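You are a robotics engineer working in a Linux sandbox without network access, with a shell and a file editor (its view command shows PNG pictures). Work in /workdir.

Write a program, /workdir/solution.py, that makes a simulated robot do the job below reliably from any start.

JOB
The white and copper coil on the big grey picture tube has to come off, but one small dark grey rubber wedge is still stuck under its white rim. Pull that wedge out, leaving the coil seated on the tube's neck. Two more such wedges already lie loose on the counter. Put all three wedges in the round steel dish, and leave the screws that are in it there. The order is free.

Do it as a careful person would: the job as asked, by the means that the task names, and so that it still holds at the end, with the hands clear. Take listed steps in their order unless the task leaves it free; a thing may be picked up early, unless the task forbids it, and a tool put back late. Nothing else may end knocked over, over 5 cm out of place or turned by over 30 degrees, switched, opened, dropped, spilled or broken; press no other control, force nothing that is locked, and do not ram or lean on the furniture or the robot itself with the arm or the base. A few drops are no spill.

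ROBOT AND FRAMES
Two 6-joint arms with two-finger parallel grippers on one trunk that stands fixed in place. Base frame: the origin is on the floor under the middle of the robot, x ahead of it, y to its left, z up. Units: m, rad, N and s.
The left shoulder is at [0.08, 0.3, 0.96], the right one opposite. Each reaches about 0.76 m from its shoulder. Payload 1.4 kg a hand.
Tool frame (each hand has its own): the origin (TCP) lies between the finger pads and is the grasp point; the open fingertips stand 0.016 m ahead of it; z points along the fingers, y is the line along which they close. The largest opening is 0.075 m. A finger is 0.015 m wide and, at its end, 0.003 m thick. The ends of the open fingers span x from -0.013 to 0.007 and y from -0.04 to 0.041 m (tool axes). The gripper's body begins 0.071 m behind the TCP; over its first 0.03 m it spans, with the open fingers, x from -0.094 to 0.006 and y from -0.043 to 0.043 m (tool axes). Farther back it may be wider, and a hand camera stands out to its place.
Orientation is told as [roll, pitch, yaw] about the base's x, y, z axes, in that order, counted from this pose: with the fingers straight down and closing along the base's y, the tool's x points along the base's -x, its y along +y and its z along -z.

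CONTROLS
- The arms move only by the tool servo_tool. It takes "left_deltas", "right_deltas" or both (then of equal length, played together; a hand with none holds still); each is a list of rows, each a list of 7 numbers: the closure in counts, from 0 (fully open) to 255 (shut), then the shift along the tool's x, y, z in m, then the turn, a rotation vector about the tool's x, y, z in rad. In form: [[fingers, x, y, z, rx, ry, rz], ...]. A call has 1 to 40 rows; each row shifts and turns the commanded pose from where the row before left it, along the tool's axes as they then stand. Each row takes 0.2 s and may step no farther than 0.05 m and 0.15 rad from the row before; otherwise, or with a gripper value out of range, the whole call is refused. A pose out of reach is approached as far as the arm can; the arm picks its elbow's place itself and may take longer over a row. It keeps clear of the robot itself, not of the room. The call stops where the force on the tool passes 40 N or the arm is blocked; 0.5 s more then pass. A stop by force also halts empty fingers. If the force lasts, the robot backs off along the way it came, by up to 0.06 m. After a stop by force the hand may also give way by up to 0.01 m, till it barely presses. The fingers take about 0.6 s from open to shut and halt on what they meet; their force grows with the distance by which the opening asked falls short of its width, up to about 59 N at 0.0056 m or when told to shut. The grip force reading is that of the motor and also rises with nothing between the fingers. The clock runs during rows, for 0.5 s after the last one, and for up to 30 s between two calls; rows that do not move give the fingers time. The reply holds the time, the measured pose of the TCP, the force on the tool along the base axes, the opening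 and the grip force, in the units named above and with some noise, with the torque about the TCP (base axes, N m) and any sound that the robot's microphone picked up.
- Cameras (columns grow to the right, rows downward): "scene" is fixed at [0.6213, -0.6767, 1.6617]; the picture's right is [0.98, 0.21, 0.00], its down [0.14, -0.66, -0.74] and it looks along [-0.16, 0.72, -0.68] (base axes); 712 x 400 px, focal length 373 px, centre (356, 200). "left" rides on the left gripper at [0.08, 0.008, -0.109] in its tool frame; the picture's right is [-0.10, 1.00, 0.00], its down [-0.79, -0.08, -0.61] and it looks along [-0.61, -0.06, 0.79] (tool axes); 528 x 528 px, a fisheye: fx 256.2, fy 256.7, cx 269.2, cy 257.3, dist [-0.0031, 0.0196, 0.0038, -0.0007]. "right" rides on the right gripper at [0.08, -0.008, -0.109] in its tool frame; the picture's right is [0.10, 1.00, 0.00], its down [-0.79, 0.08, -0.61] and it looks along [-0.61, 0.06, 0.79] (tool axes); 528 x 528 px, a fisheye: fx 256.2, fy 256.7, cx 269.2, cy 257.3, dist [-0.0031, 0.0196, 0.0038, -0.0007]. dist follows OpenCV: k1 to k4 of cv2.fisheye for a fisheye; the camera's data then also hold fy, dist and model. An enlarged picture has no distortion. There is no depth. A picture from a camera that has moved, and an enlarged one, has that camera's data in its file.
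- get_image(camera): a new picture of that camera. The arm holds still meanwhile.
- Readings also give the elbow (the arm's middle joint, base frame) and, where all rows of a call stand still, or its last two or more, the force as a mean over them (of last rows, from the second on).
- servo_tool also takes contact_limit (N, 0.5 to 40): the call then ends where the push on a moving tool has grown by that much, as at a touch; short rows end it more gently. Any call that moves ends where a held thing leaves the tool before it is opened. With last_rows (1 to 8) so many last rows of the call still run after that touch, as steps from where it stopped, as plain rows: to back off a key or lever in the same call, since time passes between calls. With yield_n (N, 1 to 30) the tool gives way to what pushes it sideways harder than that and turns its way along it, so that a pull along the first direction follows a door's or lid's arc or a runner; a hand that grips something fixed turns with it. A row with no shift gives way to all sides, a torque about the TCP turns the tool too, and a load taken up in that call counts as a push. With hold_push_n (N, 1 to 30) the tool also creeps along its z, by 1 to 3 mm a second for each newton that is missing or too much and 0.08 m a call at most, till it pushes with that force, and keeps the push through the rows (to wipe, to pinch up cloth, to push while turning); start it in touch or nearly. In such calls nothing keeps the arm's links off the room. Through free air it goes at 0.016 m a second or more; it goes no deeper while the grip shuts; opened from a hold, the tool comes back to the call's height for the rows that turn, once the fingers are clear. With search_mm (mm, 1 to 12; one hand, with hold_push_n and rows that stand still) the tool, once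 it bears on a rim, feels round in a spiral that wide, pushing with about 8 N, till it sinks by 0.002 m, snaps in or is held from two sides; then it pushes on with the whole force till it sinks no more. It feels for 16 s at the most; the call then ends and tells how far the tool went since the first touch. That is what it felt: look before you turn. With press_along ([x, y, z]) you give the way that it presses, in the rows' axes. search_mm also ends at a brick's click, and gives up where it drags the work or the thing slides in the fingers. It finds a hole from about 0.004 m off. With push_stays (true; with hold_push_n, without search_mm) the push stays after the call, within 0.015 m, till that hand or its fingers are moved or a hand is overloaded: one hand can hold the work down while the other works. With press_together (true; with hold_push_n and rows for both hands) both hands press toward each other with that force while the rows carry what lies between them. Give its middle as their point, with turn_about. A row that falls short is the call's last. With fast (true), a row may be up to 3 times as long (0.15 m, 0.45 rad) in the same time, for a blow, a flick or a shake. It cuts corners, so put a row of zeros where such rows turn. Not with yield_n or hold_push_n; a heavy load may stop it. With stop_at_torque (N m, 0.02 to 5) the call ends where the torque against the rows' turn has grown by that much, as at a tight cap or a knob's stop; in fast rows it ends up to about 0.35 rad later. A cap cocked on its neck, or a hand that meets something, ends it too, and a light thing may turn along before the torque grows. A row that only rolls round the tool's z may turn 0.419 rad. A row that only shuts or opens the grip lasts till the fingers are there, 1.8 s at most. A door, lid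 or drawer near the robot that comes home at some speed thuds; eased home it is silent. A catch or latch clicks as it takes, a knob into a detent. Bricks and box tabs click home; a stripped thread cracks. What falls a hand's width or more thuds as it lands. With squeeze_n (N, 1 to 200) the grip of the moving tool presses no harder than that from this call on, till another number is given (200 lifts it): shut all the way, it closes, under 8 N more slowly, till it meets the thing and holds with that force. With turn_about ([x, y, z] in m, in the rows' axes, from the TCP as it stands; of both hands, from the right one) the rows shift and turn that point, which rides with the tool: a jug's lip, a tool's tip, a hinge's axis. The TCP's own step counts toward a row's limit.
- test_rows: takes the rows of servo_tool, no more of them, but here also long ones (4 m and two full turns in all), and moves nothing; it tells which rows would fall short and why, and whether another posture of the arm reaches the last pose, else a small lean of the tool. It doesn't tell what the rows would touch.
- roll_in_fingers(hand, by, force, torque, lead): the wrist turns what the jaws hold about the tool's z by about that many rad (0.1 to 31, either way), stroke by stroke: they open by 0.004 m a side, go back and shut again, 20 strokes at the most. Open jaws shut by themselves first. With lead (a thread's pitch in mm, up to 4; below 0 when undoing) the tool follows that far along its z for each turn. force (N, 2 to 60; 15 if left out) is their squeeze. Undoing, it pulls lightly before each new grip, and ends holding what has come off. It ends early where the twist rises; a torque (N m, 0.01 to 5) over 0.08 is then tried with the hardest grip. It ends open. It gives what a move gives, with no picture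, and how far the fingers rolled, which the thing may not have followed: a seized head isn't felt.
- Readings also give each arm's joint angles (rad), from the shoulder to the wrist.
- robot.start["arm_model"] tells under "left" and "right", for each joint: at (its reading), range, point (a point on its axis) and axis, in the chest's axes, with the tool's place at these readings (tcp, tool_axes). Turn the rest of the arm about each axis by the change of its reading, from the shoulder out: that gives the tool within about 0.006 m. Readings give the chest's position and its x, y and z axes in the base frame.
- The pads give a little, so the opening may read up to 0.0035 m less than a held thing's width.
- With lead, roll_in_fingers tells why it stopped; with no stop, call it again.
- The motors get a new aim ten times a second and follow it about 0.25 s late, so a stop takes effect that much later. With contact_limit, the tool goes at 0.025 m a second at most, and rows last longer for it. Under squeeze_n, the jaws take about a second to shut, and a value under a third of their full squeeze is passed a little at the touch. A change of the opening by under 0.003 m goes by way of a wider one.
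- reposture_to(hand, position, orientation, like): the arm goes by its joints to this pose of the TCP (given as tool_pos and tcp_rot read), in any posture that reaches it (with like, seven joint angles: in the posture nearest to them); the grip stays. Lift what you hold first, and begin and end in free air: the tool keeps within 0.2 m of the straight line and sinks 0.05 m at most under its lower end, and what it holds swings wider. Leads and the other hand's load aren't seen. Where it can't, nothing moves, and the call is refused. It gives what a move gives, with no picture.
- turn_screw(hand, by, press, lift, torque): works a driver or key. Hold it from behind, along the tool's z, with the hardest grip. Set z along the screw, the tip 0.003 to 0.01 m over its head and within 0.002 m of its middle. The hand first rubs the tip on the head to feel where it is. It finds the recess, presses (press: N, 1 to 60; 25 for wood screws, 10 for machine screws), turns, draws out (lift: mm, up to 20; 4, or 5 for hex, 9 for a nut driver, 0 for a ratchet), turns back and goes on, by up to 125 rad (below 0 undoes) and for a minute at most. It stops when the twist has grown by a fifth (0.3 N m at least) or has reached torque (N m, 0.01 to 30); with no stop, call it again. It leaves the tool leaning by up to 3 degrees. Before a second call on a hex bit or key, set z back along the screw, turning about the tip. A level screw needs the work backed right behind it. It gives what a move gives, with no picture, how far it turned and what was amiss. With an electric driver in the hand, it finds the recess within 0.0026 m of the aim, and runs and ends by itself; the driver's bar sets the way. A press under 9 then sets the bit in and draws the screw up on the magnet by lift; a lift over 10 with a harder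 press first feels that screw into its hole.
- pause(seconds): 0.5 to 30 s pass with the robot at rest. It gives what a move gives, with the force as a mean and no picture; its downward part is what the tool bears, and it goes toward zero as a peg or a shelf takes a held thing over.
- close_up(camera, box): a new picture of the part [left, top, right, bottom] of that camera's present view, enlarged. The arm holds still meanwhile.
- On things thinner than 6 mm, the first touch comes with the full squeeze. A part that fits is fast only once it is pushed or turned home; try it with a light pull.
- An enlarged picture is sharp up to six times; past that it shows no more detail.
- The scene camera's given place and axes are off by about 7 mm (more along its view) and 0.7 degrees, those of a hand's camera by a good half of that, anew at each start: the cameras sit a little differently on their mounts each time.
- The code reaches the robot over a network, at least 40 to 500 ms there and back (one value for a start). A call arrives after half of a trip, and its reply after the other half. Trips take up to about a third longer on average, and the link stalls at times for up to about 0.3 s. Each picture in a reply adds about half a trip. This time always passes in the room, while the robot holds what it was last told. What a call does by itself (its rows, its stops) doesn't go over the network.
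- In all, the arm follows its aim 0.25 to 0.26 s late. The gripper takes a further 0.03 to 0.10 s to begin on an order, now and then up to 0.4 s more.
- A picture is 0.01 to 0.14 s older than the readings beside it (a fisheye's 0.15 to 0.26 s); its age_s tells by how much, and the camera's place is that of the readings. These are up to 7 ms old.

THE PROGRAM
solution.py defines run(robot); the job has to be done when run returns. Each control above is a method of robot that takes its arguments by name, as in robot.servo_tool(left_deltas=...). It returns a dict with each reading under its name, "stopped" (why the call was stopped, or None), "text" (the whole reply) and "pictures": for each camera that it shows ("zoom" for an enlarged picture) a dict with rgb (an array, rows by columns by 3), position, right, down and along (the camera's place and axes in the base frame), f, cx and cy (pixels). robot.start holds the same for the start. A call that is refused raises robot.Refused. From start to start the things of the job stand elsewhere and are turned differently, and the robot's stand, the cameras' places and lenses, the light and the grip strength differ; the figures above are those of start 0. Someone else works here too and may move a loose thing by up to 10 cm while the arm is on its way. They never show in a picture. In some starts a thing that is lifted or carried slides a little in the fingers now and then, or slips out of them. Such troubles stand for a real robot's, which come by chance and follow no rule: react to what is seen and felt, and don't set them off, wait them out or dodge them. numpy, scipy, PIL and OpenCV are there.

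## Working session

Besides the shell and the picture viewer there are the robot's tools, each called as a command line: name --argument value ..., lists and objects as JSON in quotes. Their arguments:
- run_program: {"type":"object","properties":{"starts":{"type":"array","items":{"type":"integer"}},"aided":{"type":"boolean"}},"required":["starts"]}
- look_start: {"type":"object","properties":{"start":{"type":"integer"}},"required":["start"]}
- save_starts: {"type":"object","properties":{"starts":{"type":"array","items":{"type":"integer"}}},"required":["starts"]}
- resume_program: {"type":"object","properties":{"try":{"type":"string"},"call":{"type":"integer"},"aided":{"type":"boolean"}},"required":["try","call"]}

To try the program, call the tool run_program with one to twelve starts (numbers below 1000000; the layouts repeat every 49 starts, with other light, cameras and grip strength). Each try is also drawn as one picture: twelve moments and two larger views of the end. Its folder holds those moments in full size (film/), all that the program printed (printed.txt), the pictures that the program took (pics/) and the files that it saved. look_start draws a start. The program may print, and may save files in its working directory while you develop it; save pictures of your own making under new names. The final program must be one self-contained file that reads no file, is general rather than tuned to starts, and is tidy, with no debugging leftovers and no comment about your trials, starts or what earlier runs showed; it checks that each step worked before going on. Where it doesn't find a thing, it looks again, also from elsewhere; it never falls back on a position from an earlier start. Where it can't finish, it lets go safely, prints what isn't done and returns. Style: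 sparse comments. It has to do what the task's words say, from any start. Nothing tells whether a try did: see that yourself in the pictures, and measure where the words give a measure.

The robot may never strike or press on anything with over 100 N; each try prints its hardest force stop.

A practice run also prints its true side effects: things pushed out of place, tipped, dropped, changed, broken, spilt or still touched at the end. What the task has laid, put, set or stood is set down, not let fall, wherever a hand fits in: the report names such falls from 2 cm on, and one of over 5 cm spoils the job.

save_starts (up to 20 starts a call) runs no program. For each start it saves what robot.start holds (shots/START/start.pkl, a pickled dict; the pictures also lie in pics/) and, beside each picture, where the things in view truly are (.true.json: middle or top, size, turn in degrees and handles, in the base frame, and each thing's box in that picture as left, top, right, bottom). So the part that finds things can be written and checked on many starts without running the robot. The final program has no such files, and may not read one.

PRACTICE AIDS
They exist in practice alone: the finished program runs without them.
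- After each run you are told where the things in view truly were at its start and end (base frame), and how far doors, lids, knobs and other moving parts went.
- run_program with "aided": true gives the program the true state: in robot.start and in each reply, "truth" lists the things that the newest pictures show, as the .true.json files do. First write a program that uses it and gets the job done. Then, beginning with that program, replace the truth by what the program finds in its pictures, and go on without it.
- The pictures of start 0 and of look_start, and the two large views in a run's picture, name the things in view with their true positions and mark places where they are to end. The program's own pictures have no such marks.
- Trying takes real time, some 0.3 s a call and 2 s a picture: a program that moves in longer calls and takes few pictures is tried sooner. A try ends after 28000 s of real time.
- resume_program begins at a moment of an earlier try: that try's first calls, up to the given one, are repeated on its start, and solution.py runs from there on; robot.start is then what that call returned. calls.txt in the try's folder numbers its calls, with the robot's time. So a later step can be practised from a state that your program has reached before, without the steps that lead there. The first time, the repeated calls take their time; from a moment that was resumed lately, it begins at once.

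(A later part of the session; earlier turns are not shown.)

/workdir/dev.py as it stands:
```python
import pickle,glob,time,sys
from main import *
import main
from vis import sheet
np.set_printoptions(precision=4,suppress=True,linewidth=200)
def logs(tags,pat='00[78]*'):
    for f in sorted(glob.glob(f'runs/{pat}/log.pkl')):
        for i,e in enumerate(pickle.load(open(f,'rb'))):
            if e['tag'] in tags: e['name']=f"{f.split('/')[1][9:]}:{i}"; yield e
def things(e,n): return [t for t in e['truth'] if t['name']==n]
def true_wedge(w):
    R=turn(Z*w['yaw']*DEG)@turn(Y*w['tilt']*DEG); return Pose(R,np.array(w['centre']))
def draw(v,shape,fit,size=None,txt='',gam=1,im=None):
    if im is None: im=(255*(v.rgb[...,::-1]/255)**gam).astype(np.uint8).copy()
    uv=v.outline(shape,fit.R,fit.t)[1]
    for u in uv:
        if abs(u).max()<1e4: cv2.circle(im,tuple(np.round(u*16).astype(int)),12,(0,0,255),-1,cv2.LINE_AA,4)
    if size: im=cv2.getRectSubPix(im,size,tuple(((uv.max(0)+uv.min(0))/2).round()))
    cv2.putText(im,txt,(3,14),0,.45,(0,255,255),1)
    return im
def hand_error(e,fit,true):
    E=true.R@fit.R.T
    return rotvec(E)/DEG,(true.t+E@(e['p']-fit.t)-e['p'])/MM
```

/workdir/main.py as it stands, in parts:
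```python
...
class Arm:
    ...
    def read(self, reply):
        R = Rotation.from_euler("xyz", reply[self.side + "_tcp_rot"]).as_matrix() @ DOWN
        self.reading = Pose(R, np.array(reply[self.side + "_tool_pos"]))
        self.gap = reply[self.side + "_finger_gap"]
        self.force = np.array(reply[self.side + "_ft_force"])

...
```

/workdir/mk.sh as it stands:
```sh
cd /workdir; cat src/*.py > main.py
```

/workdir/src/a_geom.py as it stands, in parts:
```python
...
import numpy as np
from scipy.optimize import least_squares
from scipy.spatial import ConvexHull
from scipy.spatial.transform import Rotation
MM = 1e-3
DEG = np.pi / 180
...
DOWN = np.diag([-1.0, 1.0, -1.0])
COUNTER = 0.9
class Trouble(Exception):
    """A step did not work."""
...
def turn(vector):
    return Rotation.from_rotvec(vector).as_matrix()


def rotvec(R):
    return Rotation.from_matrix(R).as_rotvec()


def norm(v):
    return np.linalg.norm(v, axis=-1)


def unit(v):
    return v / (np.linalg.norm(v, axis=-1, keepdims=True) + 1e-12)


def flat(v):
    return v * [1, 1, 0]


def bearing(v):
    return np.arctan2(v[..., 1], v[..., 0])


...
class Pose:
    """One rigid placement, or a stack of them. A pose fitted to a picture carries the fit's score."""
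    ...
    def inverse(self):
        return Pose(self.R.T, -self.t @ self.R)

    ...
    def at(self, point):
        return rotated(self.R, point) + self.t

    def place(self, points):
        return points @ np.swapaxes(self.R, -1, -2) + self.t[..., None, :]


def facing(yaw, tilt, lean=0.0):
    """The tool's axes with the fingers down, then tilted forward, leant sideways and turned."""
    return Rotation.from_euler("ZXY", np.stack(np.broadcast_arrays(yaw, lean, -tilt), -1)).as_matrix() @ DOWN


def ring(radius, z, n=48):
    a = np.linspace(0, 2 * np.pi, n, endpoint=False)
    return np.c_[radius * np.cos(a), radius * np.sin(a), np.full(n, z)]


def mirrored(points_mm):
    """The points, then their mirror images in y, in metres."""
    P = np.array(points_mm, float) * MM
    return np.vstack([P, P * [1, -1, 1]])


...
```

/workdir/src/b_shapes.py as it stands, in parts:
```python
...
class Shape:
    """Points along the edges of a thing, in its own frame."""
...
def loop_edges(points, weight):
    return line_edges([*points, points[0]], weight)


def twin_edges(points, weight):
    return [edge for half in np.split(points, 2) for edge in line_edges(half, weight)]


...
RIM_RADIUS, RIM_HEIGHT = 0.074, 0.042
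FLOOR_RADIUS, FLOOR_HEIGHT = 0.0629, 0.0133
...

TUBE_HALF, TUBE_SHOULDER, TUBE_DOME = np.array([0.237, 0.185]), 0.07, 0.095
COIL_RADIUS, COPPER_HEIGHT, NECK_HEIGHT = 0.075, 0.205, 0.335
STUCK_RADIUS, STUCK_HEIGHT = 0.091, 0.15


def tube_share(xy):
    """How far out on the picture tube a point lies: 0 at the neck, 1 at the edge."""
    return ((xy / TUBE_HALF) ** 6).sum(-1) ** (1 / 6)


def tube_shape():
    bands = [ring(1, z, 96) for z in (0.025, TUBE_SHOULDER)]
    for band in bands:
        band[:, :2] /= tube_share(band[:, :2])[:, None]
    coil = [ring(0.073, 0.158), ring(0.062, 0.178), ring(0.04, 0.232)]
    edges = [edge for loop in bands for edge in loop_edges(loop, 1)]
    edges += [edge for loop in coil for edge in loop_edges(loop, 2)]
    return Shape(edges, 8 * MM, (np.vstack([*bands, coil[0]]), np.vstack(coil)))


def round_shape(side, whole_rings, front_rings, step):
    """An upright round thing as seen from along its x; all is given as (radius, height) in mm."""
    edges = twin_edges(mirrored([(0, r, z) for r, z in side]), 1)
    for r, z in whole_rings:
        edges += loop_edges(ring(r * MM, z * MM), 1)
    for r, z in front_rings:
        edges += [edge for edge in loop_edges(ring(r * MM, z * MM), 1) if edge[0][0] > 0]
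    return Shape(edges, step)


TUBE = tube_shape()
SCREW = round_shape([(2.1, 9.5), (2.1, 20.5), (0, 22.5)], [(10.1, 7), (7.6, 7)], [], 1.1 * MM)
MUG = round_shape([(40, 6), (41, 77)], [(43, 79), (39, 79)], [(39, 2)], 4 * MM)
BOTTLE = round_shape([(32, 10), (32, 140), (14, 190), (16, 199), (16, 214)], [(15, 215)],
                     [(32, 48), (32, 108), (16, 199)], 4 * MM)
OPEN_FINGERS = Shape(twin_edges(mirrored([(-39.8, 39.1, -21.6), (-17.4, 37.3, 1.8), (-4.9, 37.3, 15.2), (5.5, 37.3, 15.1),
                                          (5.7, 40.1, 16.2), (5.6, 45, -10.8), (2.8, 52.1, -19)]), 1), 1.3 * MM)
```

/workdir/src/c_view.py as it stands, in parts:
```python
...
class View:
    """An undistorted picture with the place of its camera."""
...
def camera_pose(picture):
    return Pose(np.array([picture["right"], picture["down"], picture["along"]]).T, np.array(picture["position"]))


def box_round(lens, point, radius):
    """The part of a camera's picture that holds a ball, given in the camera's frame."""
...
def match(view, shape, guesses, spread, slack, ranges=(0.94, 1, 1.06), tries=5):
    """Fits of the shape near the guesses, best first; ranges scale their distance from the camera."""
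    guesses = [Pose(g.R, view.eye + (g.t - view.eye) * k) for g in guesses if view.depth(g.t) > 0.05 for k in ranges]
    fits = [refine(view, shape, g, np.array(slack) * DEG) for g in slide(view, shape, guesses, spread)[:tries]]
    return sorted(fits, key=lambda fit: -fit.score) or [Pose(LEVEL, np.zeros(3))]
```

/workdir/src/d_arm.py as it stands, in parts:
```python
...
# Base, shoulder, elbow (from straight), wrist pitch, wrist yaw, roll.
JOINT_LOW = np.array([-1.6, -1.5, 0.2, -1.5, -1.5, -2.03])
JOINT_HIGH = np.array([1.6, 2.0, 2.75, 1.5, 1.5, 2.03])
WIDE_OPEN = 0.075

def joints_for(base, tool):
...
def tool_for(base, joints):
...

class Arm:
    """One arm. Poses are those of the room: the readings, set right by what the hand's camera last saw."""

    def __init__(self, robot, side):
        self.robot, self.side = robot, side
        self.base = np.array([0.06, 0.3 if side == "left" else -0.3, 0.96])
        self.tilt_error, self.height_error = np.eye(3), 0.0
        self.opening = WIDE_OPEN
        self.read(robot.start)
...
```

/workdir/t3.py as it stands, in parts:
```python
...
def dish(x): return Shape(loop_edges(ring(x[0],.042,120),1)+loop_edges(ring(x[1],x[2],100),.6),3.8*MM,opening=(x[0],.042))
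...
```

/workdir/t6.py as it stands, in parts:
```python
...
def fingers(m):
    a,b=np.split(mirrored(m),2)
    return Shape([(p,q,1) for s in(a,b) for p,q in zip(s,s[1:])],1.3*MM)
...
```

View /workdir/v/a.png

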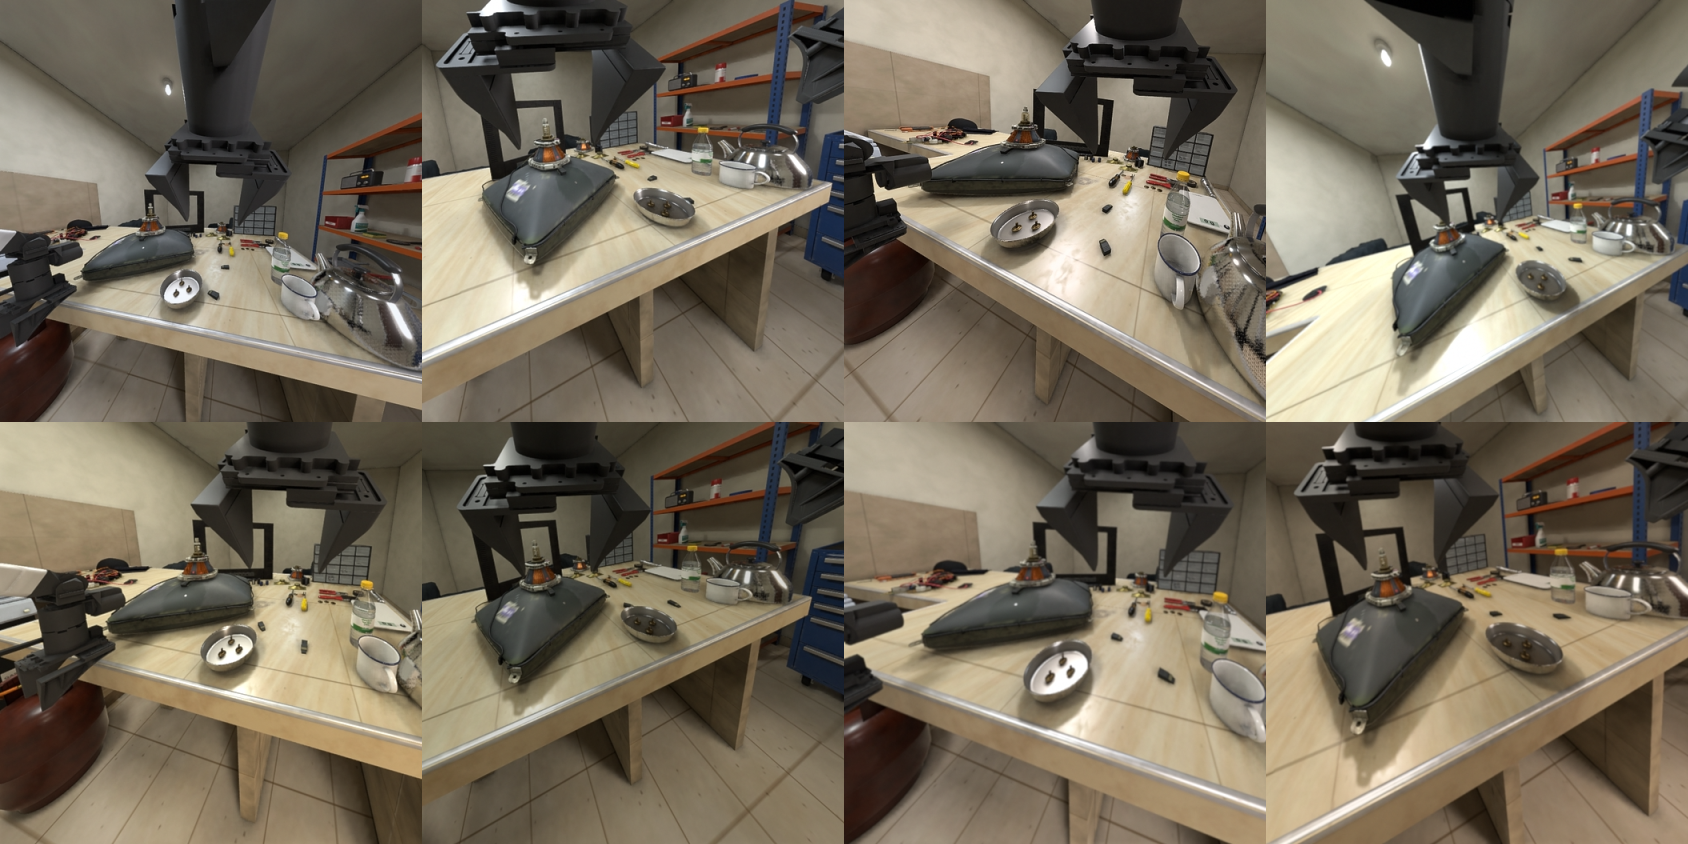

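View /workdir/v/b.png

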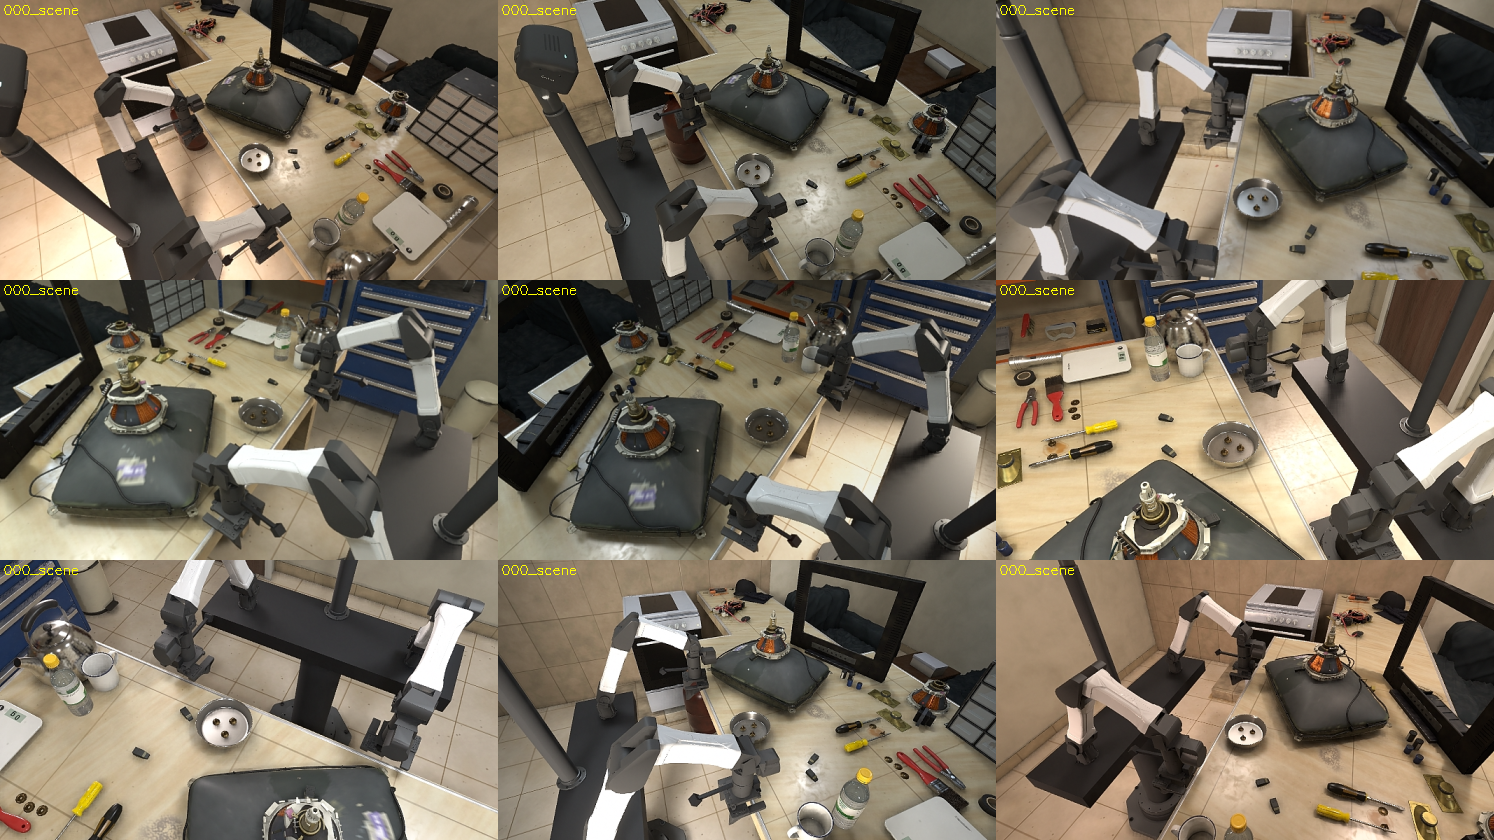

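```bash
cd /workdir && cp -r src src_old && python - <<'E'
import re
s=open('src/a_geom.py').read()
s=s.replace("from scipy.optimize import least_squares\n","")
s=s.replace('''def facing(yaw, tilt, lean=0.0):
    """The tool's axes with the fingers down, then tilted forward, leant sideways and turned."""
''','''def facing(yaw, tilt, lean=0.0):
    """The tool's axes with the fingers down, then tilted forward, leant sideways and turned."""
''')
s+='''

def outside(*excess):
    """Distance from a solid, given how far a point lies beyond each of its faces."""
    excess = np.stack(excess, -1)
    return norm(np.maximum(excess, 0)) + np.minimum(excess.max(-1), 0)


def cheapest(cost, *bounds):
    """The arguments of least cost, by a random search that narrows round the best ones."""
    rng = np.random.default_rng(0)
    low, high = np.array(bounds, float).T
    samples = rng.uniform(low, high, (4000, len(low)))
    for width in (0.1, 0.06, 0.04, 0.02, 0.01, 0.005, 0):
        best = samples[np.argsort(cost(*samples.T))[:50]]
        steps = rng.normal(0, width, (1000, len(low))) * (high - low)
        samples = np.vstack([best, np.clip(best.repeat(20, 0) + steps, low, high)])
    return best[0]

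'''
open('src/a_geom.py','w').write(s)
s=open('src/b_shapes.py').read()
s=s[:s.index("TUBE_HALF,")]+'''TUBE_HALF, TUBE_SHOULDER, TUBE_DOME = np.array([0.237, 0.185]), 0.07, 0.095
TUBE_EARS = mirrored([(232, 178, 0), (-232, 178, 0)])
COIL_TIERS = [(0.075, 0.182), (0.06, 0.26), (0.02, 0.335)]
COPPER_HEIGHT = 0.205
STUCK_RADIUS, STUCK_HEIGHT = 0.091, 0.15


def tube_share(P):
    """How far out on the picture tube a point lies: 0 at the neck, 1 at the edge."""
    return np.linalg.norm(P[..., :2] / TUBE_HALF, 6, axis=-1)


def round_shape(side, whole_rings, front_rings, step):
    """An upright round thing as seen from along its x; all is given as (radius, height) in mm."""
    edges = twin_edges(mirrored([(0, r, z) for r, z in side]), 1)
    for r, z in whole_rings:
        edges += loop_edges(ring(r * MM, z * MM), 1)
    for r, z in front_rings:
        edges += [edge for edge in loop_edges(ring(r * MM, z * MM), 1) if edge[0][0] > 0]
    return Shape(edges, step)


SCREW = round_shape([(2.4, 8.6), (2.4, 21.4), (0, 22)], [(10.1, 6), (7, 5.8)], [(10.2, 6)], 1.1 * MM)
SCREW_TIERS = [(0.0103, 0.008), (0.004, 0.023)]
MUG = round_shape([(39.3, 10), (39.2, 72)], [(43, 79), (39, 79.4)], [(38, 6.5)], 4 * MM)
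BOTTLE = round_shape([(33.1, 30), (33.1, 130), (13, 188.5), (16, 202), (16, 214)], [(14.4, 215)],
                     [(33.1, 57), (33.1, 108), (16, 202)], 4 * MM)

OPEN_FINGERS = Shape(twin_edges(mirrored([(-39.8, 39.1, -21.6), (-17.4, 37.3, 1.8), (-4.9, 37.3, 15.2), (5.5, 37.3, 15.1),
                                          (5.7, 40.1, 16.2), (5.6, 45, -10.8), (2.8, 52.1, -19)]), 1), 1.3 * MM)
# The hand as balls (x, y, z, radius) in the tool's frame; a finger's y counts from its inner face.
FINGER_BALLS = MM * np.array([(x, r, z, r) for z, back, front, r in [
    (15, -4, 5, 1.3), (9, -9, 4.5, 1.8), (2, -15, 4, 2.3), (-5, -21, 3, 3.2), (-12, -28, 2, 4.2),
    (-22, -37, 0, 7), (-36, -48, -3, 10), (-58, -82, -6, 13)] for x in np.linspace(back, front, 4)])
BODY_BALLS = MM * np.array([*product((-15, -73), (-35, 35), [-82], [16]), (-44, 0, -115, 36), (-44, 0, -166, 42),
                            (-44, 0, -230, 45), (80, 0, -109, 24), (45, 0, -111, 10), (10, 0, -113, 10)])
PAD = np.array([0, 0, 0.011])


def hand_balls(opening):
    finger = FINGER_BALLS + [0, opening / 2, 0, 0]
    return np.vstack([finger, finger * [1, -1, 1, 1], BODY_BALLS])

'''
open('src/b_shapes.py','w').write(s)
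E
cat shots/0/pics/*scene.true.json | python -c "
import json,sys
for t in json.load(sys.stdin)['things']: print(t)"; cat tab2.py | head -30
```

```text
{'name': 'rubber wedge', 'centre': [0.651, 0.219, 1.05], 'size': [0.042, 0.019, 0.014], 'yaw': -167.0, 'tilt': 17, 'foot_top_z': [1.037, 1.063], 'box': [430, 145, 446, 154]}
{'name': 'steel parts dish', 'centre': [0.52, -0.06, 0.921], 'size': [0.15, 0.146, 0.042], 'yaw': -90.0, 'tilt': 0, 'foot_top_z': [0.9, 0.942], 'box': [344, 219, 403, 268]}
{'name': 'rubber wedge', 'centre': [0.638, -0.104, 0.907], 'size': [0.042, 0.019, 0.014], 'yaw': 99.0, 'tilt': 0, 'foot_top_z': [0.9, 0.914], 'box': [412, 262, 421, 279]}
{'name': 'rubber wedge', 'centre': [0.654, -0.309, 0.906], 'size': [0.042, 0.019, 0.013], 'yaw': -162.0, 'tilt': 0, 'foot_top_z': [0.9, 0.913], 'box': [403, 346, 424, 358]}
{'name': 'enamel mug', 'centre': [0.52, -0.455, 0.94], 'size': [0.118, 0.086, 0.08], 'yaw': -180.0, 'tilt': 0, 'foot_top_z': [0.9, 0.98], 'handles': [[0.463, -0.455, 0.951]], 'box': [299, 372, 365, 400]}
{'name': 'tube screw', 'centre': [0.52, -0.086, 0.925], 'size': [0.021, 0.021, 0.022], 'yaw': -90.0, 'tilt': 0, 'foot_top_z': [0.914, 0.936], 'box': [367, 249, 375, 257]}
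{'name': 'tube screw', 'centre': [0.497, -0.047, 0.925], 'size': [0.021, 0.021, 0.022], 'yaw': -10.0, 'tilt': 0, 'foot_top_z': [0.914, 0.936], 'box': [361, 236, 370, 244]}
{'name': 'tube screw', 'centre': [0.543, -0.047, 0.925], 'size': [0.021, 0.021, 0.022], 'yaw': -50.0, 'tilt': 0, 'foot_top_z': [0.914, 0.936], 'box': [378, 239, 387, 247]}
{'name': 'water bottle', 'centre': [0.64, -0.455, 1.006], 'size': [0.064, 0.064, 0.213], 'yaw': -90.0, 'tilt': 0, 'foot_top_z': [0.9, 1.113], 'box': [382, 381, 422, 400]}
{'name': 'stove kettle', 'centre': [0.545, -0.605, 1.012], 'size': [0.232, 0.199, 0.224], 'yaw': 180.0, 'tilt': 0, 'foot_top_z': [0.9, 1.124], 'handles': [[0.528, -0.605, 1.111]]}
{'name': 'kettle lid', 'centre': [0.528, -0.605, 1.037], 'size': [0.098, 0.098, 0.037], 'yaw': 180.0, 'tilt': 0, 'foot_top_z': [1.019, 1.056], 'handles': [[0.528, -0.605, 1.052]]}
{'name': 'lid', 'centre': [0.64, -0.455, 1.11], 'size': [0.032, 0.032, 0.013], 'yaw': -90.0, 'tilt': 0, 'foot_top_z': [1.103, 1.116], 'box': [395, 370, 417, 395]}
{'name': 'picture tube', 'centre': [0.766, 0.25, 1.066], 'size': [0.488, 0.431, 0.332], 'yaw': -60.0, 'tilt': 0, 'foot_top_z': [0.9, 1.232], 'box': [380, 87, 568, 252]}
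import pickle,json,sys,os,numpy as np
for i in sorted(int(d) for d in os.listdir('shots')):
    s=pickle.load(open(f'shots/{i}/start.pkl','rb'))
    T=json.load(open(f'shots/{i}/pics/000_scene.true.json'))['things']
    p=s['pictures']['scene']
    f=lambda n:[t for t in T if t['name']==n]
    d=np.array(f('steel parts dish')[0]['centre'])
    W=f('rubber wedge')
    print(i,d[:2],' '.join(f"({w['centre'][0]-d[0]:.3f},{w['centre'][1]-d[1]:.3f},{w['yaw']:.0f} r{np.hypot(*(np.array(w['centre'])-d)[:2]):.3f})" for w in W), p['position'].round(1))
```

```bash
cd /workdir && python - <<'E'
s=open('src/d_arm.py').read()
s=s[:s.index("class Arm:")]
s=s.replace('''JOINT_LOW = np.array([-1.6, -1.5, 0.2, -1.5, -1.5, -2.03])
JOINT_HIGH = np.array([1.6, 2.0, 2.75, 1.5, 1.5, 2.03])
''','''JOINT_LOW = np.array([-1.6, -1.5, 0.22, -1.48, -1.48, -2.0])
JOINT_HIGH = np.array([1.6, 2.0, 2.75, 1.48, 1.48, 2.0])
''')
s+='''class Eye:
    """A camera and what carries it. The carrier's pose is its reading, set right by what the camera saw."""

    def __init__(self, robot, name, reading=None):
        self.robot, self.name = robot, name
        self.lens = robot.start["pictures"][name]
        self.reading = reading or camera_pose(self.lens)
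        self.told_mount = self.mount = self.reading.inverse() @ camera_pose(self.lens)
        self.twist, self.offset = np.eye(3), np.zeros(3)

    @property
    def pose(self):
        return Pose(self.twist @ self.reading.R, self.reading.t + self.offset)

    def picture(self, point, radius):
        return self.robot.close_up(camera=self.name, box=box_round(self.lens, point, radius))["pictures"]["zoom"]

    def look(self, point, radius, blockers=()):
        """An enlarged picture of the ball of that radius round the point."""
        picture = self.picture((self.pose @ self.mount).inverse().at(point), radius)
        self.reading = camera_pose(picture) @ self.told_mount.inverse()
        return View(picture, self.pose @ self.mount, blockers)

    def anchor(self, fit, known, within=0.03):
        """Correct the pose by a thing of known slope and height, and by its place too if that is within doubt."""
        seen = self.pose.inverse() @ fit
        self.twist = turn(np.cross(fit.R @ known.R.T @ Z, Z)) @ self.twist
        shift = known.t - (self.pose @ seen).t
        self.offset = self.offset + (shift if norm(flat(shift)) < within else shift * Z)
        return self.pose @ seen


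class Arm(Eye):
    def __init__(self, robot, name):
        self.name, self.side = name, 1 if name == "left" else -1
        self.base = np.array([0.06, 0.3 * self.side, 0.96])
        self.read(robot.start)
        super().__init__(robot, name, self.reading)
        self.aim, self.opening, self.held = self.reading, WIDE_OPEN, None

    def read(self, reply):
        R = Rotation.from_euler("xyz", reply[self.name + "_tcp_rot"]).as_matrix() @ DOWN
        self.reading = Pose(R, np.array(reply[self.name + "_tool_pos"]))
        self.gap = reply[self.name + "_finger_gap"]

    def joints(self, pose):
        return joints_for(self.base, Pose(self.twist.T @ pose.R, pose.t - self.offset))

    def strain(self, pose, margin=0.0):
        """How far the joints would have to go past their limits."""
        joints = self.joints(pose)
        return (np.maximum(JOINT_LOW - joints, joints - JOINT_HIGH) + margin).clip(0).sum(-1)

    def eased(self, goal):
        """The goal, tilted outward about the pads as little as it takes to reach it."""
        axis = np.cross(unit(flat(goal.t - self.base)), Z)
        options = pads_at(turn(axis * np.arange(50)[:, None] * DEG) @ goal.R, goal.at(PAD))
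        return options[self.strain(options, 0.05).argmin()]

    def sweep(self, stops):
        """Poses that the tool passes on its way through these stops."""
        joints = [self.joints(stop) for stop in stops]
        path = tool_for(self.base, np.vstack([np.linspace(a, b, 25) for a, b in zip(joints, joints[1:])]))
        return Pose(self.twist @ path.R, path.t + self.offset)

    def play(self, poses, rest=0, **options):
        """Send the aim through these poses of the readings' frame."""
        closure = round(255 * (1 - np.clip(self.opening / WIDE_OPEN, 0, 1)))
        rows = []
        for pose in poses:
            step = self.aim.inverse() @ pose
            rows.append([closure, *step.t.tolist(), *rotvec(step.R).tolist()])
            self.aim = pose
        rows += [[closure, 0, 0, 0, 0, 0, 0]] * rest
        for first in range(0, len(rows), 40):
            reply = self.robot.servo_tool(**{self.name + "_deltas": rows[first:first + 40]}, **options)
            self.read(reply)
            if reply["stopped"]:
                self.aim = self.reading
                raise Trouble(f"the {self.name} arm was stopped ({reply['stopped']})")

    def move(self, goal, step=0.025, **options):
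        goal = self.eased(goal)
        if self.strain(goal) > 0:
            raise Trouble(f"the {self.name} arm does not reach that far")
        aimed, end = joints_for(self.base, self.aim), self.joints(goal)
        n = int(1.6 * max(norm(goal.t - self.pose.t) / step, abs(end - aimed).sum() / 0.14)) + 3
        share = (1 - np.cos(np.linspace(0, np.pi, n + 1)[1:, None])) / 2
        path = tool_for(self.base, aimed + (end - aimed) * share)
        self.play([path[i] for i in range(n)], **options)

    def grip(self, opening, **options):
        self.opening = opening
        self.play([], rest=2, **options)

    def calibrate(self):
        """Find where the camera sits from where it sees the open fingers."""
        view = View(self.picture(self.told_mount.inverse().at(-0.015 * X), 0.06), self.told_mount)
        fit = match(view, OPEN_FINGERS, [Pose(LEVEL, np.zeros(3))], 0.014, (0.3, 0.3, 0.3), np.linspace(0.9, 1.1, 9))[0]
        if fit.score > max(self.mount.score, 0.45):
            self.mount = fit.inverse() @ self.told_mount
            self.mount.score = fit.score

'''
s=s.replace('''class Eye:''','''def pads_at(R, point):
    return Pose(R, point - R @ PAD)


class Eye:''')
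open('src/d_arm.py','w').write(s)
E
cat > src/e_bench.py <<'E'

# ---------------------------------------------------------------- what stands where

WEDGE_HALF = np.array([0.0208, 0.0094, 0.0065])
WEDGE_BALLS = MM * np.array([*product((-17, -8, 0, 8, 17), (-5.5, 5.5), [-2.5], [4]),
                             *product((-3, 7, 17), (-5.5, 5.5), [2.5], [4])])
# A wedge can rest on its underside, its top, either side or its thick end.
RESTS = turn(np.array([(0, 0, 0), (180, 0, 0), (90, 0, 0), (-90, 0, 0), (0, 90, 0)]) * DEG)


class Bench:
    """The counter and the things on it, as far as they have been seen."""

    def __init__(self):
        self.dish = self.tube = self.stuck = None
        self.posts, self.screws, self.stowed, self.loose = [], [], [], []

    def from_dish(self, P):
        return norm(flat(P - self.dish.t))

    def ground(self, P):
        """The height of what a thing would lie on."""
        height = np.where(self.from_dish(P) < RIM_RADIUS, FLOOR_HEIGHT, 0)
        if self.tube:
            share = tube_share((P - self.tube.t) @ self.tube.R)
            height = np.where(share < 1, TUBE_SHOULDER + TUBE_DOME * (1 - share ** 2), height)
        return COUNTER + height

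    def under(self, P):
        return flat(P) + Z * self.ground(P)[..., None]

    def slope(self, P):
        """The turn that takes a level thing onto the ground at this point."""
        rise = (self.ground(P + LEVEL * 1e-6) - self.ground(P)) / 1e-6
        return turn(unit(np.cross(rise, Z)) * np.arctan(norm(rise)))

    def resting(self, R, P):
        return Pose(R, self.under(P) + Z * WEDGE_HALF[abs(R[2]).argmax()])

    def room(self, P, but=None):
        """The distance from each point to the nearest thing that stands on the ground."""
        height = P[..., 2] - COUNTER
        posts = self.posts + [(screw.t, r, FLOOR_HEIGHT + h) for screw in self.screws for r, h in SCREW_TIERS]
        wall = np.interp(height, (FLOOR_HEIGHT, RIM_HEIGHT), (FLOOR_RADIUS, RIM_RADIUS - 3 * MM))
        out = self.from_dish(P)
        gaps = [outside(np.maximum(wall - out, out - RIM_RADIUS), height - RIM_HEIGHT)]
        if self.tube:
            local = (P - self.tube.t) @ self.tube.R
            gaps.append(outside(norm(flat(local)) * (1 - 1 / (tube_share(local) + 1e-9)), height - TUBE_SHOULDER))
            posts += [(self.tube.t, r, h) for r, h in COIL_TIERS]
            posts += [(ear, 0.015, 0.05) for ear in self.tube.place(TUBE_EARS)]
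        gaps += [outside(norm(flat(P - foot)) - r, height - h) for foot, r, h in posts]
        for wedge in self.loose + self.stowed:
            if wedge is not but:
                gaps.append(outside(*np.moveaxis(abs((P - wedge.t) @ wedge.R) - WEDGE_HALF, -1, 0)))
        return np.min(gaps, 0)

    def clearance(self, poses, balls, but=None):
        """The least room that each pose leaves round the balls; only those near the pads may touch the ground."""
        P = poses.place(balls[:, :3])
        over_ground = P[..., 2] - self.ground(P) + (norm(flat(balls[:, [0, 2, 1]])) < 0.05)
        return (np.minimum(self.room(P, but), over_ground) - balls[:, 3]).min(-1)

E
cat > src/f_plan.py <<'E'

# ---------------------------------------------------------------- planning

@dataclass
class Plan:
    cost: float
    arm: Arm
    goal: Pose
    opening: float
    room: float


def crowding(room):
    return (np.clip(0.012 - room, 0, None) / 0.005) ** 2


def overreach(arm, pose):
    return 30 * arm.strain(pose, 0.22) ** 2 + 500 * arm.strain(pose, 0.06)


def load_balls(held):
    return np.c_[held.place(WEDGE_BALLS[:, :3]), WEDGE_BALLS[:, 3]]


def plan_grasp(bench, arm, wedge, lengthwise=False):
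    """The best way to put the open fingers on both sides of a wedge, or on both of its ends."""
    upright = abs(wedge.R[2]).argmax()
    long, short = np.delete(range(3), upright)
    across, along = (long, short) if lengthwise else (short, long)
    foot = wedge.t - Z * (WEDGE_HALF[upright] - WEDGE_HALF[2])
    play = 0.1 if wedge is bench.stuck else 0.5 if lengthwise else 1

    def grasp(flip, skew, tilt, lean, shift):
        yaw = bearing(wedge.R[:, across]) + np.sign(flip) * np.pi / 2 + skew * play * DEG
        return pads_at(facing(yaw, tilt * DEG, lean * play ** 2 * DEG),
                       foot + np.multiply.outer(shift, wedge.R[:, along]) * WEDGE_HALF[along])

    def cost(flip, skew, tilt, lean, shift):
        pose = grasp(flip, skew, tilt, lean, shift)
        awkward = (skew / 16) ** 2 + ((tilt - 32) / 14) ** 2 + (lean / 8) ** 2 + ((shift - best_shift) / 0.3) ** 2
        return awkward + 4 * lengthwise + overreach(arm, pose) + crowding(bench.clearance(pose, balls, wedge))

    best_shift = 0.4 if wedge is bench.stuck else 0.2 if along == 0 else 0
    opening = 2 * WEDGE_HALF[across] + 0.024
    balls = hand_balls(opening)
    best = cheapest(cost, (-1, 1), (-40, 40), (-10, 65), (-14, 14), (-0.5, 0.6))
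    return Plan(cost(*best), arm, grasp(*best), opening, bench.clearance(grasp(*best), balls, wedge))


def plan_placing(bench, arm):
    """The place in the dish that leaves most room round the held wedge and the opening fingers."""
    opening = arm.gap + 0.009
    load = load_balls(arm.held)
    balls = np.vstack([hand_balls(opening), load])

    def placing(angle, radius, yaw, tilt, lean):
        R = facing(bearing(bench.dish.t - arm.base) + yaw * DEG, tilt * DEG, lean * DEG)
        spot = bench.dish.t + np.stack([radius * np.cos(angle), radius * np.sin(angle), 0 * angle], -1)
        lowest = (R[..., 2, :] @ balls[:, :3].T - balls[:, 3]).min(-1)
        return Pose(R, spot - flat(R @ arm.held.t) + np.multiply.outer(FLOOR_HEIGHT - lowest, Z))

    def cost(*choice):
        pose = placing(*choice)
        slant = np.arccos(abs(pose.R[..., 2, :] @ arm.held.R[:, 1:]).max(-1).clip(0, 1)) / DEG
        return (slant / 12) ** 2 + overreach(arm, pose) + 2 * crowding(bench.clearance(pose, balls))

    best = cheapest(cost, (-4, 4), (0, 0.052), (-80, 80), (-10, 55), (-20, 20))
    return Plan(cost(*best), arm, placing(*best), opening, bench.clearance(placing(*best), balls))

E
sh mk.sh; cat > p1.py <<'E'
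from dev import *
import json
class R_: pass
def layout(i):
    r=R_();r.start=pickle.load(open(f'shots/{i}/start.pkl','rb'));T=[]
    for j in (i,i+49):
        for f in glob.glob(f'shots/{j}/pics/*.true.json'): T+=[t for t in json.load(open(f))['things'] if all(norm(np.array(t['centre'])-u['centre'])>.002 for u in T)]
    D=np.array([t for t in T if t['name']=='steel parts dish'][0]['centre']);D[2]=.9
    b=Bench();b.dish=Pose(LEVEL,D);b.tube=Pose(turn(Z*-60*DEG),D+[.22,.3,0])
    b.stuck=Pose(turn(Z*-167*DEG)@turn(Y*17*DEG),D+[.131,.279,.15])
    b.loose=[true_wedge(t) for t in T if t['name']=='rubber wedge' and not t['tilt']]
    b.posts=[(D+[0,-.395,0],.043,.08),(D+[-.05,-.395,0],.025,.075),(D+[.12,-.395,0],.033,.215)]
    b.screws=[Pose(LEVEL,D+.026*np.array([np.cos(a*DEG),np.sin(a*DEG),.5])) for a in(-90,30,150)]
    return r,b
def ang(R): 
    e=Rotation.from_matrix(R@DOWN.T).as_euler('ZXY')/DEG;return np.round([e[0],-e[2],e[1]])
def squared(held):
    k=abs(held.R[1]).argmax();a=held.R[:,k]*np.sign(held.R[1,k]);c=np.cross(a,Y);T=turn(unit(c)*np.arcsin(norm(c)))
    return Pose(T@held.R,(PAD+T@(held.t-PAD))*[1,0,1]),2*WEDGE_HALF[k]
if __name__=='__main__':
  for i in map(int,sys.argv[1:]):
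    r,b=layout(i);L,Rr=Arm(r,'left'),Arm(r,'right');t0=time.time();print(i,b.dish.t[:2])
    for w in [b.stuck]+list(b.loose):
        a=L if w is b.stuck else Rr
        P=[plan_grasp(b,a,w,l) for l in((0,) if a is L else(0,1))];p=min(P,key=lambda p:p.cost)
        h=p.goal.inverse()@w;a.held,a.gap=squared(h);a.gap-=.0015
        b.loose=[x for x in b.loose if x is not w]
        q=plan_placing(b,a);W=q.goal@a.held;b.stowed.append(W);d=W.t-b.dish.t
        print('  r%.3f'%norm(flat(w.t-a.base)),np.round([x.cost for x in P],1),ang(p.goal.R),'skew %.0f sh %.0f room %.0f el %.2f'%(np.arccos(abs(h.R[1]).max())/DEG,w.inverse().at(p.goal.at(PAD))[0]/MM,p.room/MM,a.joints(p.goal)[2]),'| %.1f'%q.cost,ang(q.goal.R),'room %.1f at %.0f r%.0f slant %.0f el %.2f'%(q.room/MM,bearing(d)/DEG,norm(flat(d))/MM,np.arccos(W.R[2,2])/DEG,a.joints(q.goal)[2]))
  print(time.time()-t0)
E
python p1.py 0 1 3 4 5 6 16 20 22 25 26 28 33 47
```

```text
0 [ 0.52 -0.06]
  r0.597 [1.6] [13. 50. -0.] skew 0 sh 9 room 21 el 0.40 | 2.7 [-57.  32.  -4.] room 6.4 at -131 r42 slant 4 el 0.41
  r0.610 [5.4 9.7] [ 77.  46. -10.] skew 24 sh 2 room 9 el 0.34 | 1.4 [42. 55. -2.] room 9.6 at -25 r42 slant 11 el 1.45
  r0.594 [ 0. 12.] [17. 34. -0.] skew 1 sh 4 room 37 el 0.43 | 2.1 [10. 28.  5.] room 7.4 at 83 r40 slant 8 el 0.71
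1 [ 0.52 -0.01]
  r0.592 [1.3] [13. 48. -0.] skew 0 sh 9 room 21 el 0.41 | 1.6 [-66.  24.   2.] room 8.1 at -139 r40 slant 7 el 0.39
  r0.677 [31.9 20.7] [34. 51. -2.] skew 16 sh -0 room -3 el 0.28 | 1.0 [-36.  55.   4.] room 9.0 at -54 r42 slant 6 el 0.69
  r0.626 [ 2.1 10.2] [58. 44. -6.] skew 14 sh 5 room 12 el 0.39 | 1.6 [28. 55. -3.] room 9.2 at 83 r40 slant 12 el 1.37
3 [ 0.52 -0.01]
  r0.592 [1.3] [13. 48. -0.] skew 0 sh 9 room 21 el 0.41 | 1.6 [-66.  24.   2.] room 8.1 at -139 r40 slant 7 el 0.39
  r0.652 [ 3.8 34.5] [46. 46. -9.] skew 17 sh 2 room 10 el 0.33 | 1.3 [19. 55.  2.] room 9.5 at 85 r42 slant 11 el 1.32
  r0.600 [ 0.1 17.1] [-0. 37.  0.] skew 1 sh 4 room 31 el 0.43 | 2.3 [57. 30. -3.] room 7.1 at -32 r40 slant 7 el 0.42
4 [ 0.57 -0.06]
  r0.646 [3.9] [13. 59. -0.] skew 0 sh 9 room 21 el 0.39 | 2.7 [-1. 55. -5.] room 7.8 at -30 r40 slant 14 el 0.43
  r0.664 [  6.1 153.3] [25. 48.  1.] skew 16 sh -1 room 4 el 0.28 | 1.3 [20. 55. -6.] room 9.0 at 83 r39 slant 9 el 1.25
  r0.574 [ 0. 43.] [-1. 32. -0.] skew 0 sh 4 room 42 el 0.54 | 3.9 [-21.  30.  -1.] room 5.1 at -155 r39 slant 2 el 0.55
5 [ 0.57 -0.01]
  r0.642 [3.3] [13. 57. -0.] skew 0 sh 9 room 21 el 0.39 | 2.1 [35. 55. -6.] room 10.0 at 84 r40 slant 16 el 0.43
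  r0.678 [15.8 20.7] [-16.  49.  14.] skew 39 sh -0 room 1 el 0.28 | 1.3 [40. 55.  0.] room 9.5 at -23 r41 slant 11 el 1.06
  r0.604 [5.8 4.1] [ 6. 36.  0.] skew 0 sh 0 room 32 el 0.44 | 3.1 [28. 26. -3.] room 6.7 at -144 r39 slant 11 el 0.43
6 [ 0.52 -0.06]
  r0.597 [1.6] [13. 50. -0.] skew 0 sh 9 room 21 el 0.40 | 2.7 [-57.  32.  -4.] room 6.4 at -131 r42 slant 4 el 0.41
  r0.648 [14.5  5.2] [29. 45. -0.] skew 2 sh 0 room 11 el 0.37 | 1.7 [-22.  38.   8.] room 8.5 at -19 r44 slant 10 el 0.88
  r0.605 [0.6 5.7] [-30.  41.   2.] skew 5 sh 4 room 20 el 0.42 | 2.0 [20. 55. -0.] room 9.0 at 84 r41 slant 14 el 1.47
16 [ 0.52 -0.01]
  r0.592 [1.3] [13. 48. -0.] skew 0 sh 9 room 21 el 0.41 | 1.6 [-66.  24.   2.] room 8.1 at -139 r40 slant 7 el 0.39
  r0.630 [ 3.7 68.3] [27. 43.  6.] skew 20 sh 7 room 7 el 0.39 | 2.0 [25. 55. -1.] room 8.8 at -21 r39 slant 13 el 1.33
  r0.616 [ 0.4 13.5] [-5. 39.  1.] skew 5 sh 4 room 12 el 0.43 | 2.3 [11. 32. -1.] room 7.0 at 82 r41 slant 7 el 0.43
20 [ 0.57 -0.01]
  r0.642 [3.3] [13. 57. -0.] skew 0 sh 9 room 21 el 0.39 | 2.1 [35. 55. -6.] room 10.0 at 84 r40 slant 16 el 0.43
  r0.662 [ 8.8 10.2] [ 44.  46. -14.] skew 32 sh 6 room 8 el 0.28 | 1.6 [29. 55.  1.] room 9.5 at -24 r40 slant 13 el 1.14
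  r0.659 [  3.3 155.7] [ 6. 46.  4.] skew 5 sh -0 room 8 el 0.29 | 1.7 [29. 55. -1.] room 8.2 at -150 r29 slant 9 el 1.44
22 [ 0.57 -0.11]
  r0.654 [4.8] [13. 62.  0.] skew 0 sh 10 room 21 el 0.38 | 1.6 [-81.  55.   8.] room 9.3 at -135 r40 slant 12 el 0.56
  r0.676 [149.  13.] [ 4. 50. -0.] skew 0 sh 0 room -0 el 0.28 | 1.4 [75. 55. -3.] room 8.3 at 113 r37 slant 6 el 1.08
  r0.523 [ 0. 13.] [66. 32.  0.] skew 0 sh 4 room 18 el 0.61 | 2.9 [40. 37. -5.] room 6.4 at -23 r41 slant 7 el 0.81
25 [ 0.57 -0.11]
  r0.654 [4.8] [13. 62.  0.] skew 0 sh 10 room 21 el 0.38 | 1.6 [-81.  55.   8.] room 9.3 at -135 r40 slant 12 el 0.56
  r0.640 [ 2.7 14.2] [35. 45. -7.] skew 16 sh 5 room 11 el 0.36 | 1.4 [30. 55. -0.] room 9.4 at -23 r40 slant 11 el 1.35
  r0.522 [0.2 9.4] [11. 33.  3.] skew 4 sh 4 room 11 el 1.06 | 2.2 [-5. 29.  4.] room 7.1 at 90 r41 slant 6 el 0.39
26 [ 0.57 -0.06]
  r0.646 [3.9] [13. 59. -0.] skew 0 sh 9 room 21 el 0.39 | 2.7 [-1. 55. -5.] room 7.8 at -30 r40 slant 14 el 0.43
  r0.664 [  4.4 152.9] [18. 47. -8.] skew 9 sh -0 room 7 el 0.28 | 1.5 [24. 55.  6.] room 9.1 at 83 r41 slant 11 el 1.28
  r0.625 [5.7 4.4] [12. 41. -0.] skew 0 sh 0 room 21 el 0.42 | 3.9 [27. 28. -6.] room 6.3 at -141 r38 slant 14 el 0.84
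28 [ 0.52 -0.01]
  r0.592 [1.3] [13. 48. -0.] skew 0 sh 9 room 21 el 0.41 | 1.6 [-66.  24.   2.] room 8.1 at -139 r40 slant 7 el 0.39
  r0.657 [  1.3 159.8] [15. 45.  1.] skew 1 sh 6 room 10 el 0.37 | 1.2 [30. 55.  2.] room 9.4 at -23 r40 slant 10 el 1.41
  r0.497 [0. 4.] [38. 32. -0.] skew 0 sh 4 room 42 el 1.15 | 2.0 [10. 31.  3.] room 7.1 at 82 r41 slant 3 el 0.47
33 [ 0.57 -0.06]
  r0.646 [3.9] [13. 59. -0.] skew 0 sh 9 room 21 el 0.39 | 2.7 [-1. 55. -5.] room 7.8 at -30 r40 slant 14 el 0.43
  r0.607 [1.  6.4] [52. 43. -3.] skew 8 sh 4 room 17 el 0.41 | 1.7 [28. 55.  1.] room 9.3 at 83 r40 slant 13 el 1.30
  r0.667 [  3.3 155.7] [-3. 46.  4.] skew 5 sh 9 room 7 el 0.29 | 1.7 [32. 55.  1.] room 8.3 at -151 r21 slant 9 el 1.55
47 [ 0.57 -0.06]
  r0.646 [3.9] [13. 59. -0.] skew 0 sh 9 room 21 el 0.39 | 2.7 [-1. 55. -5.] room 7.8 at -30 r40 slant 14 el 0.43
  r0.628 [ 0.7 30.6] [33. 43. -2.] skew 4 sh 5 room 17 el 0.42 | 1.6 [26. 55. -1.] room 9.4 at 82 r41 slant 12 el 1.29
  r0.678 [12.5 25.6] [-25.  48.  14.] skew 33 sh 10 room 3 el 0.28 | 2.0 [30. 55. -1.] room 8.2 at -149 r20 slant 11 el 1.55
12.649006128311157
```

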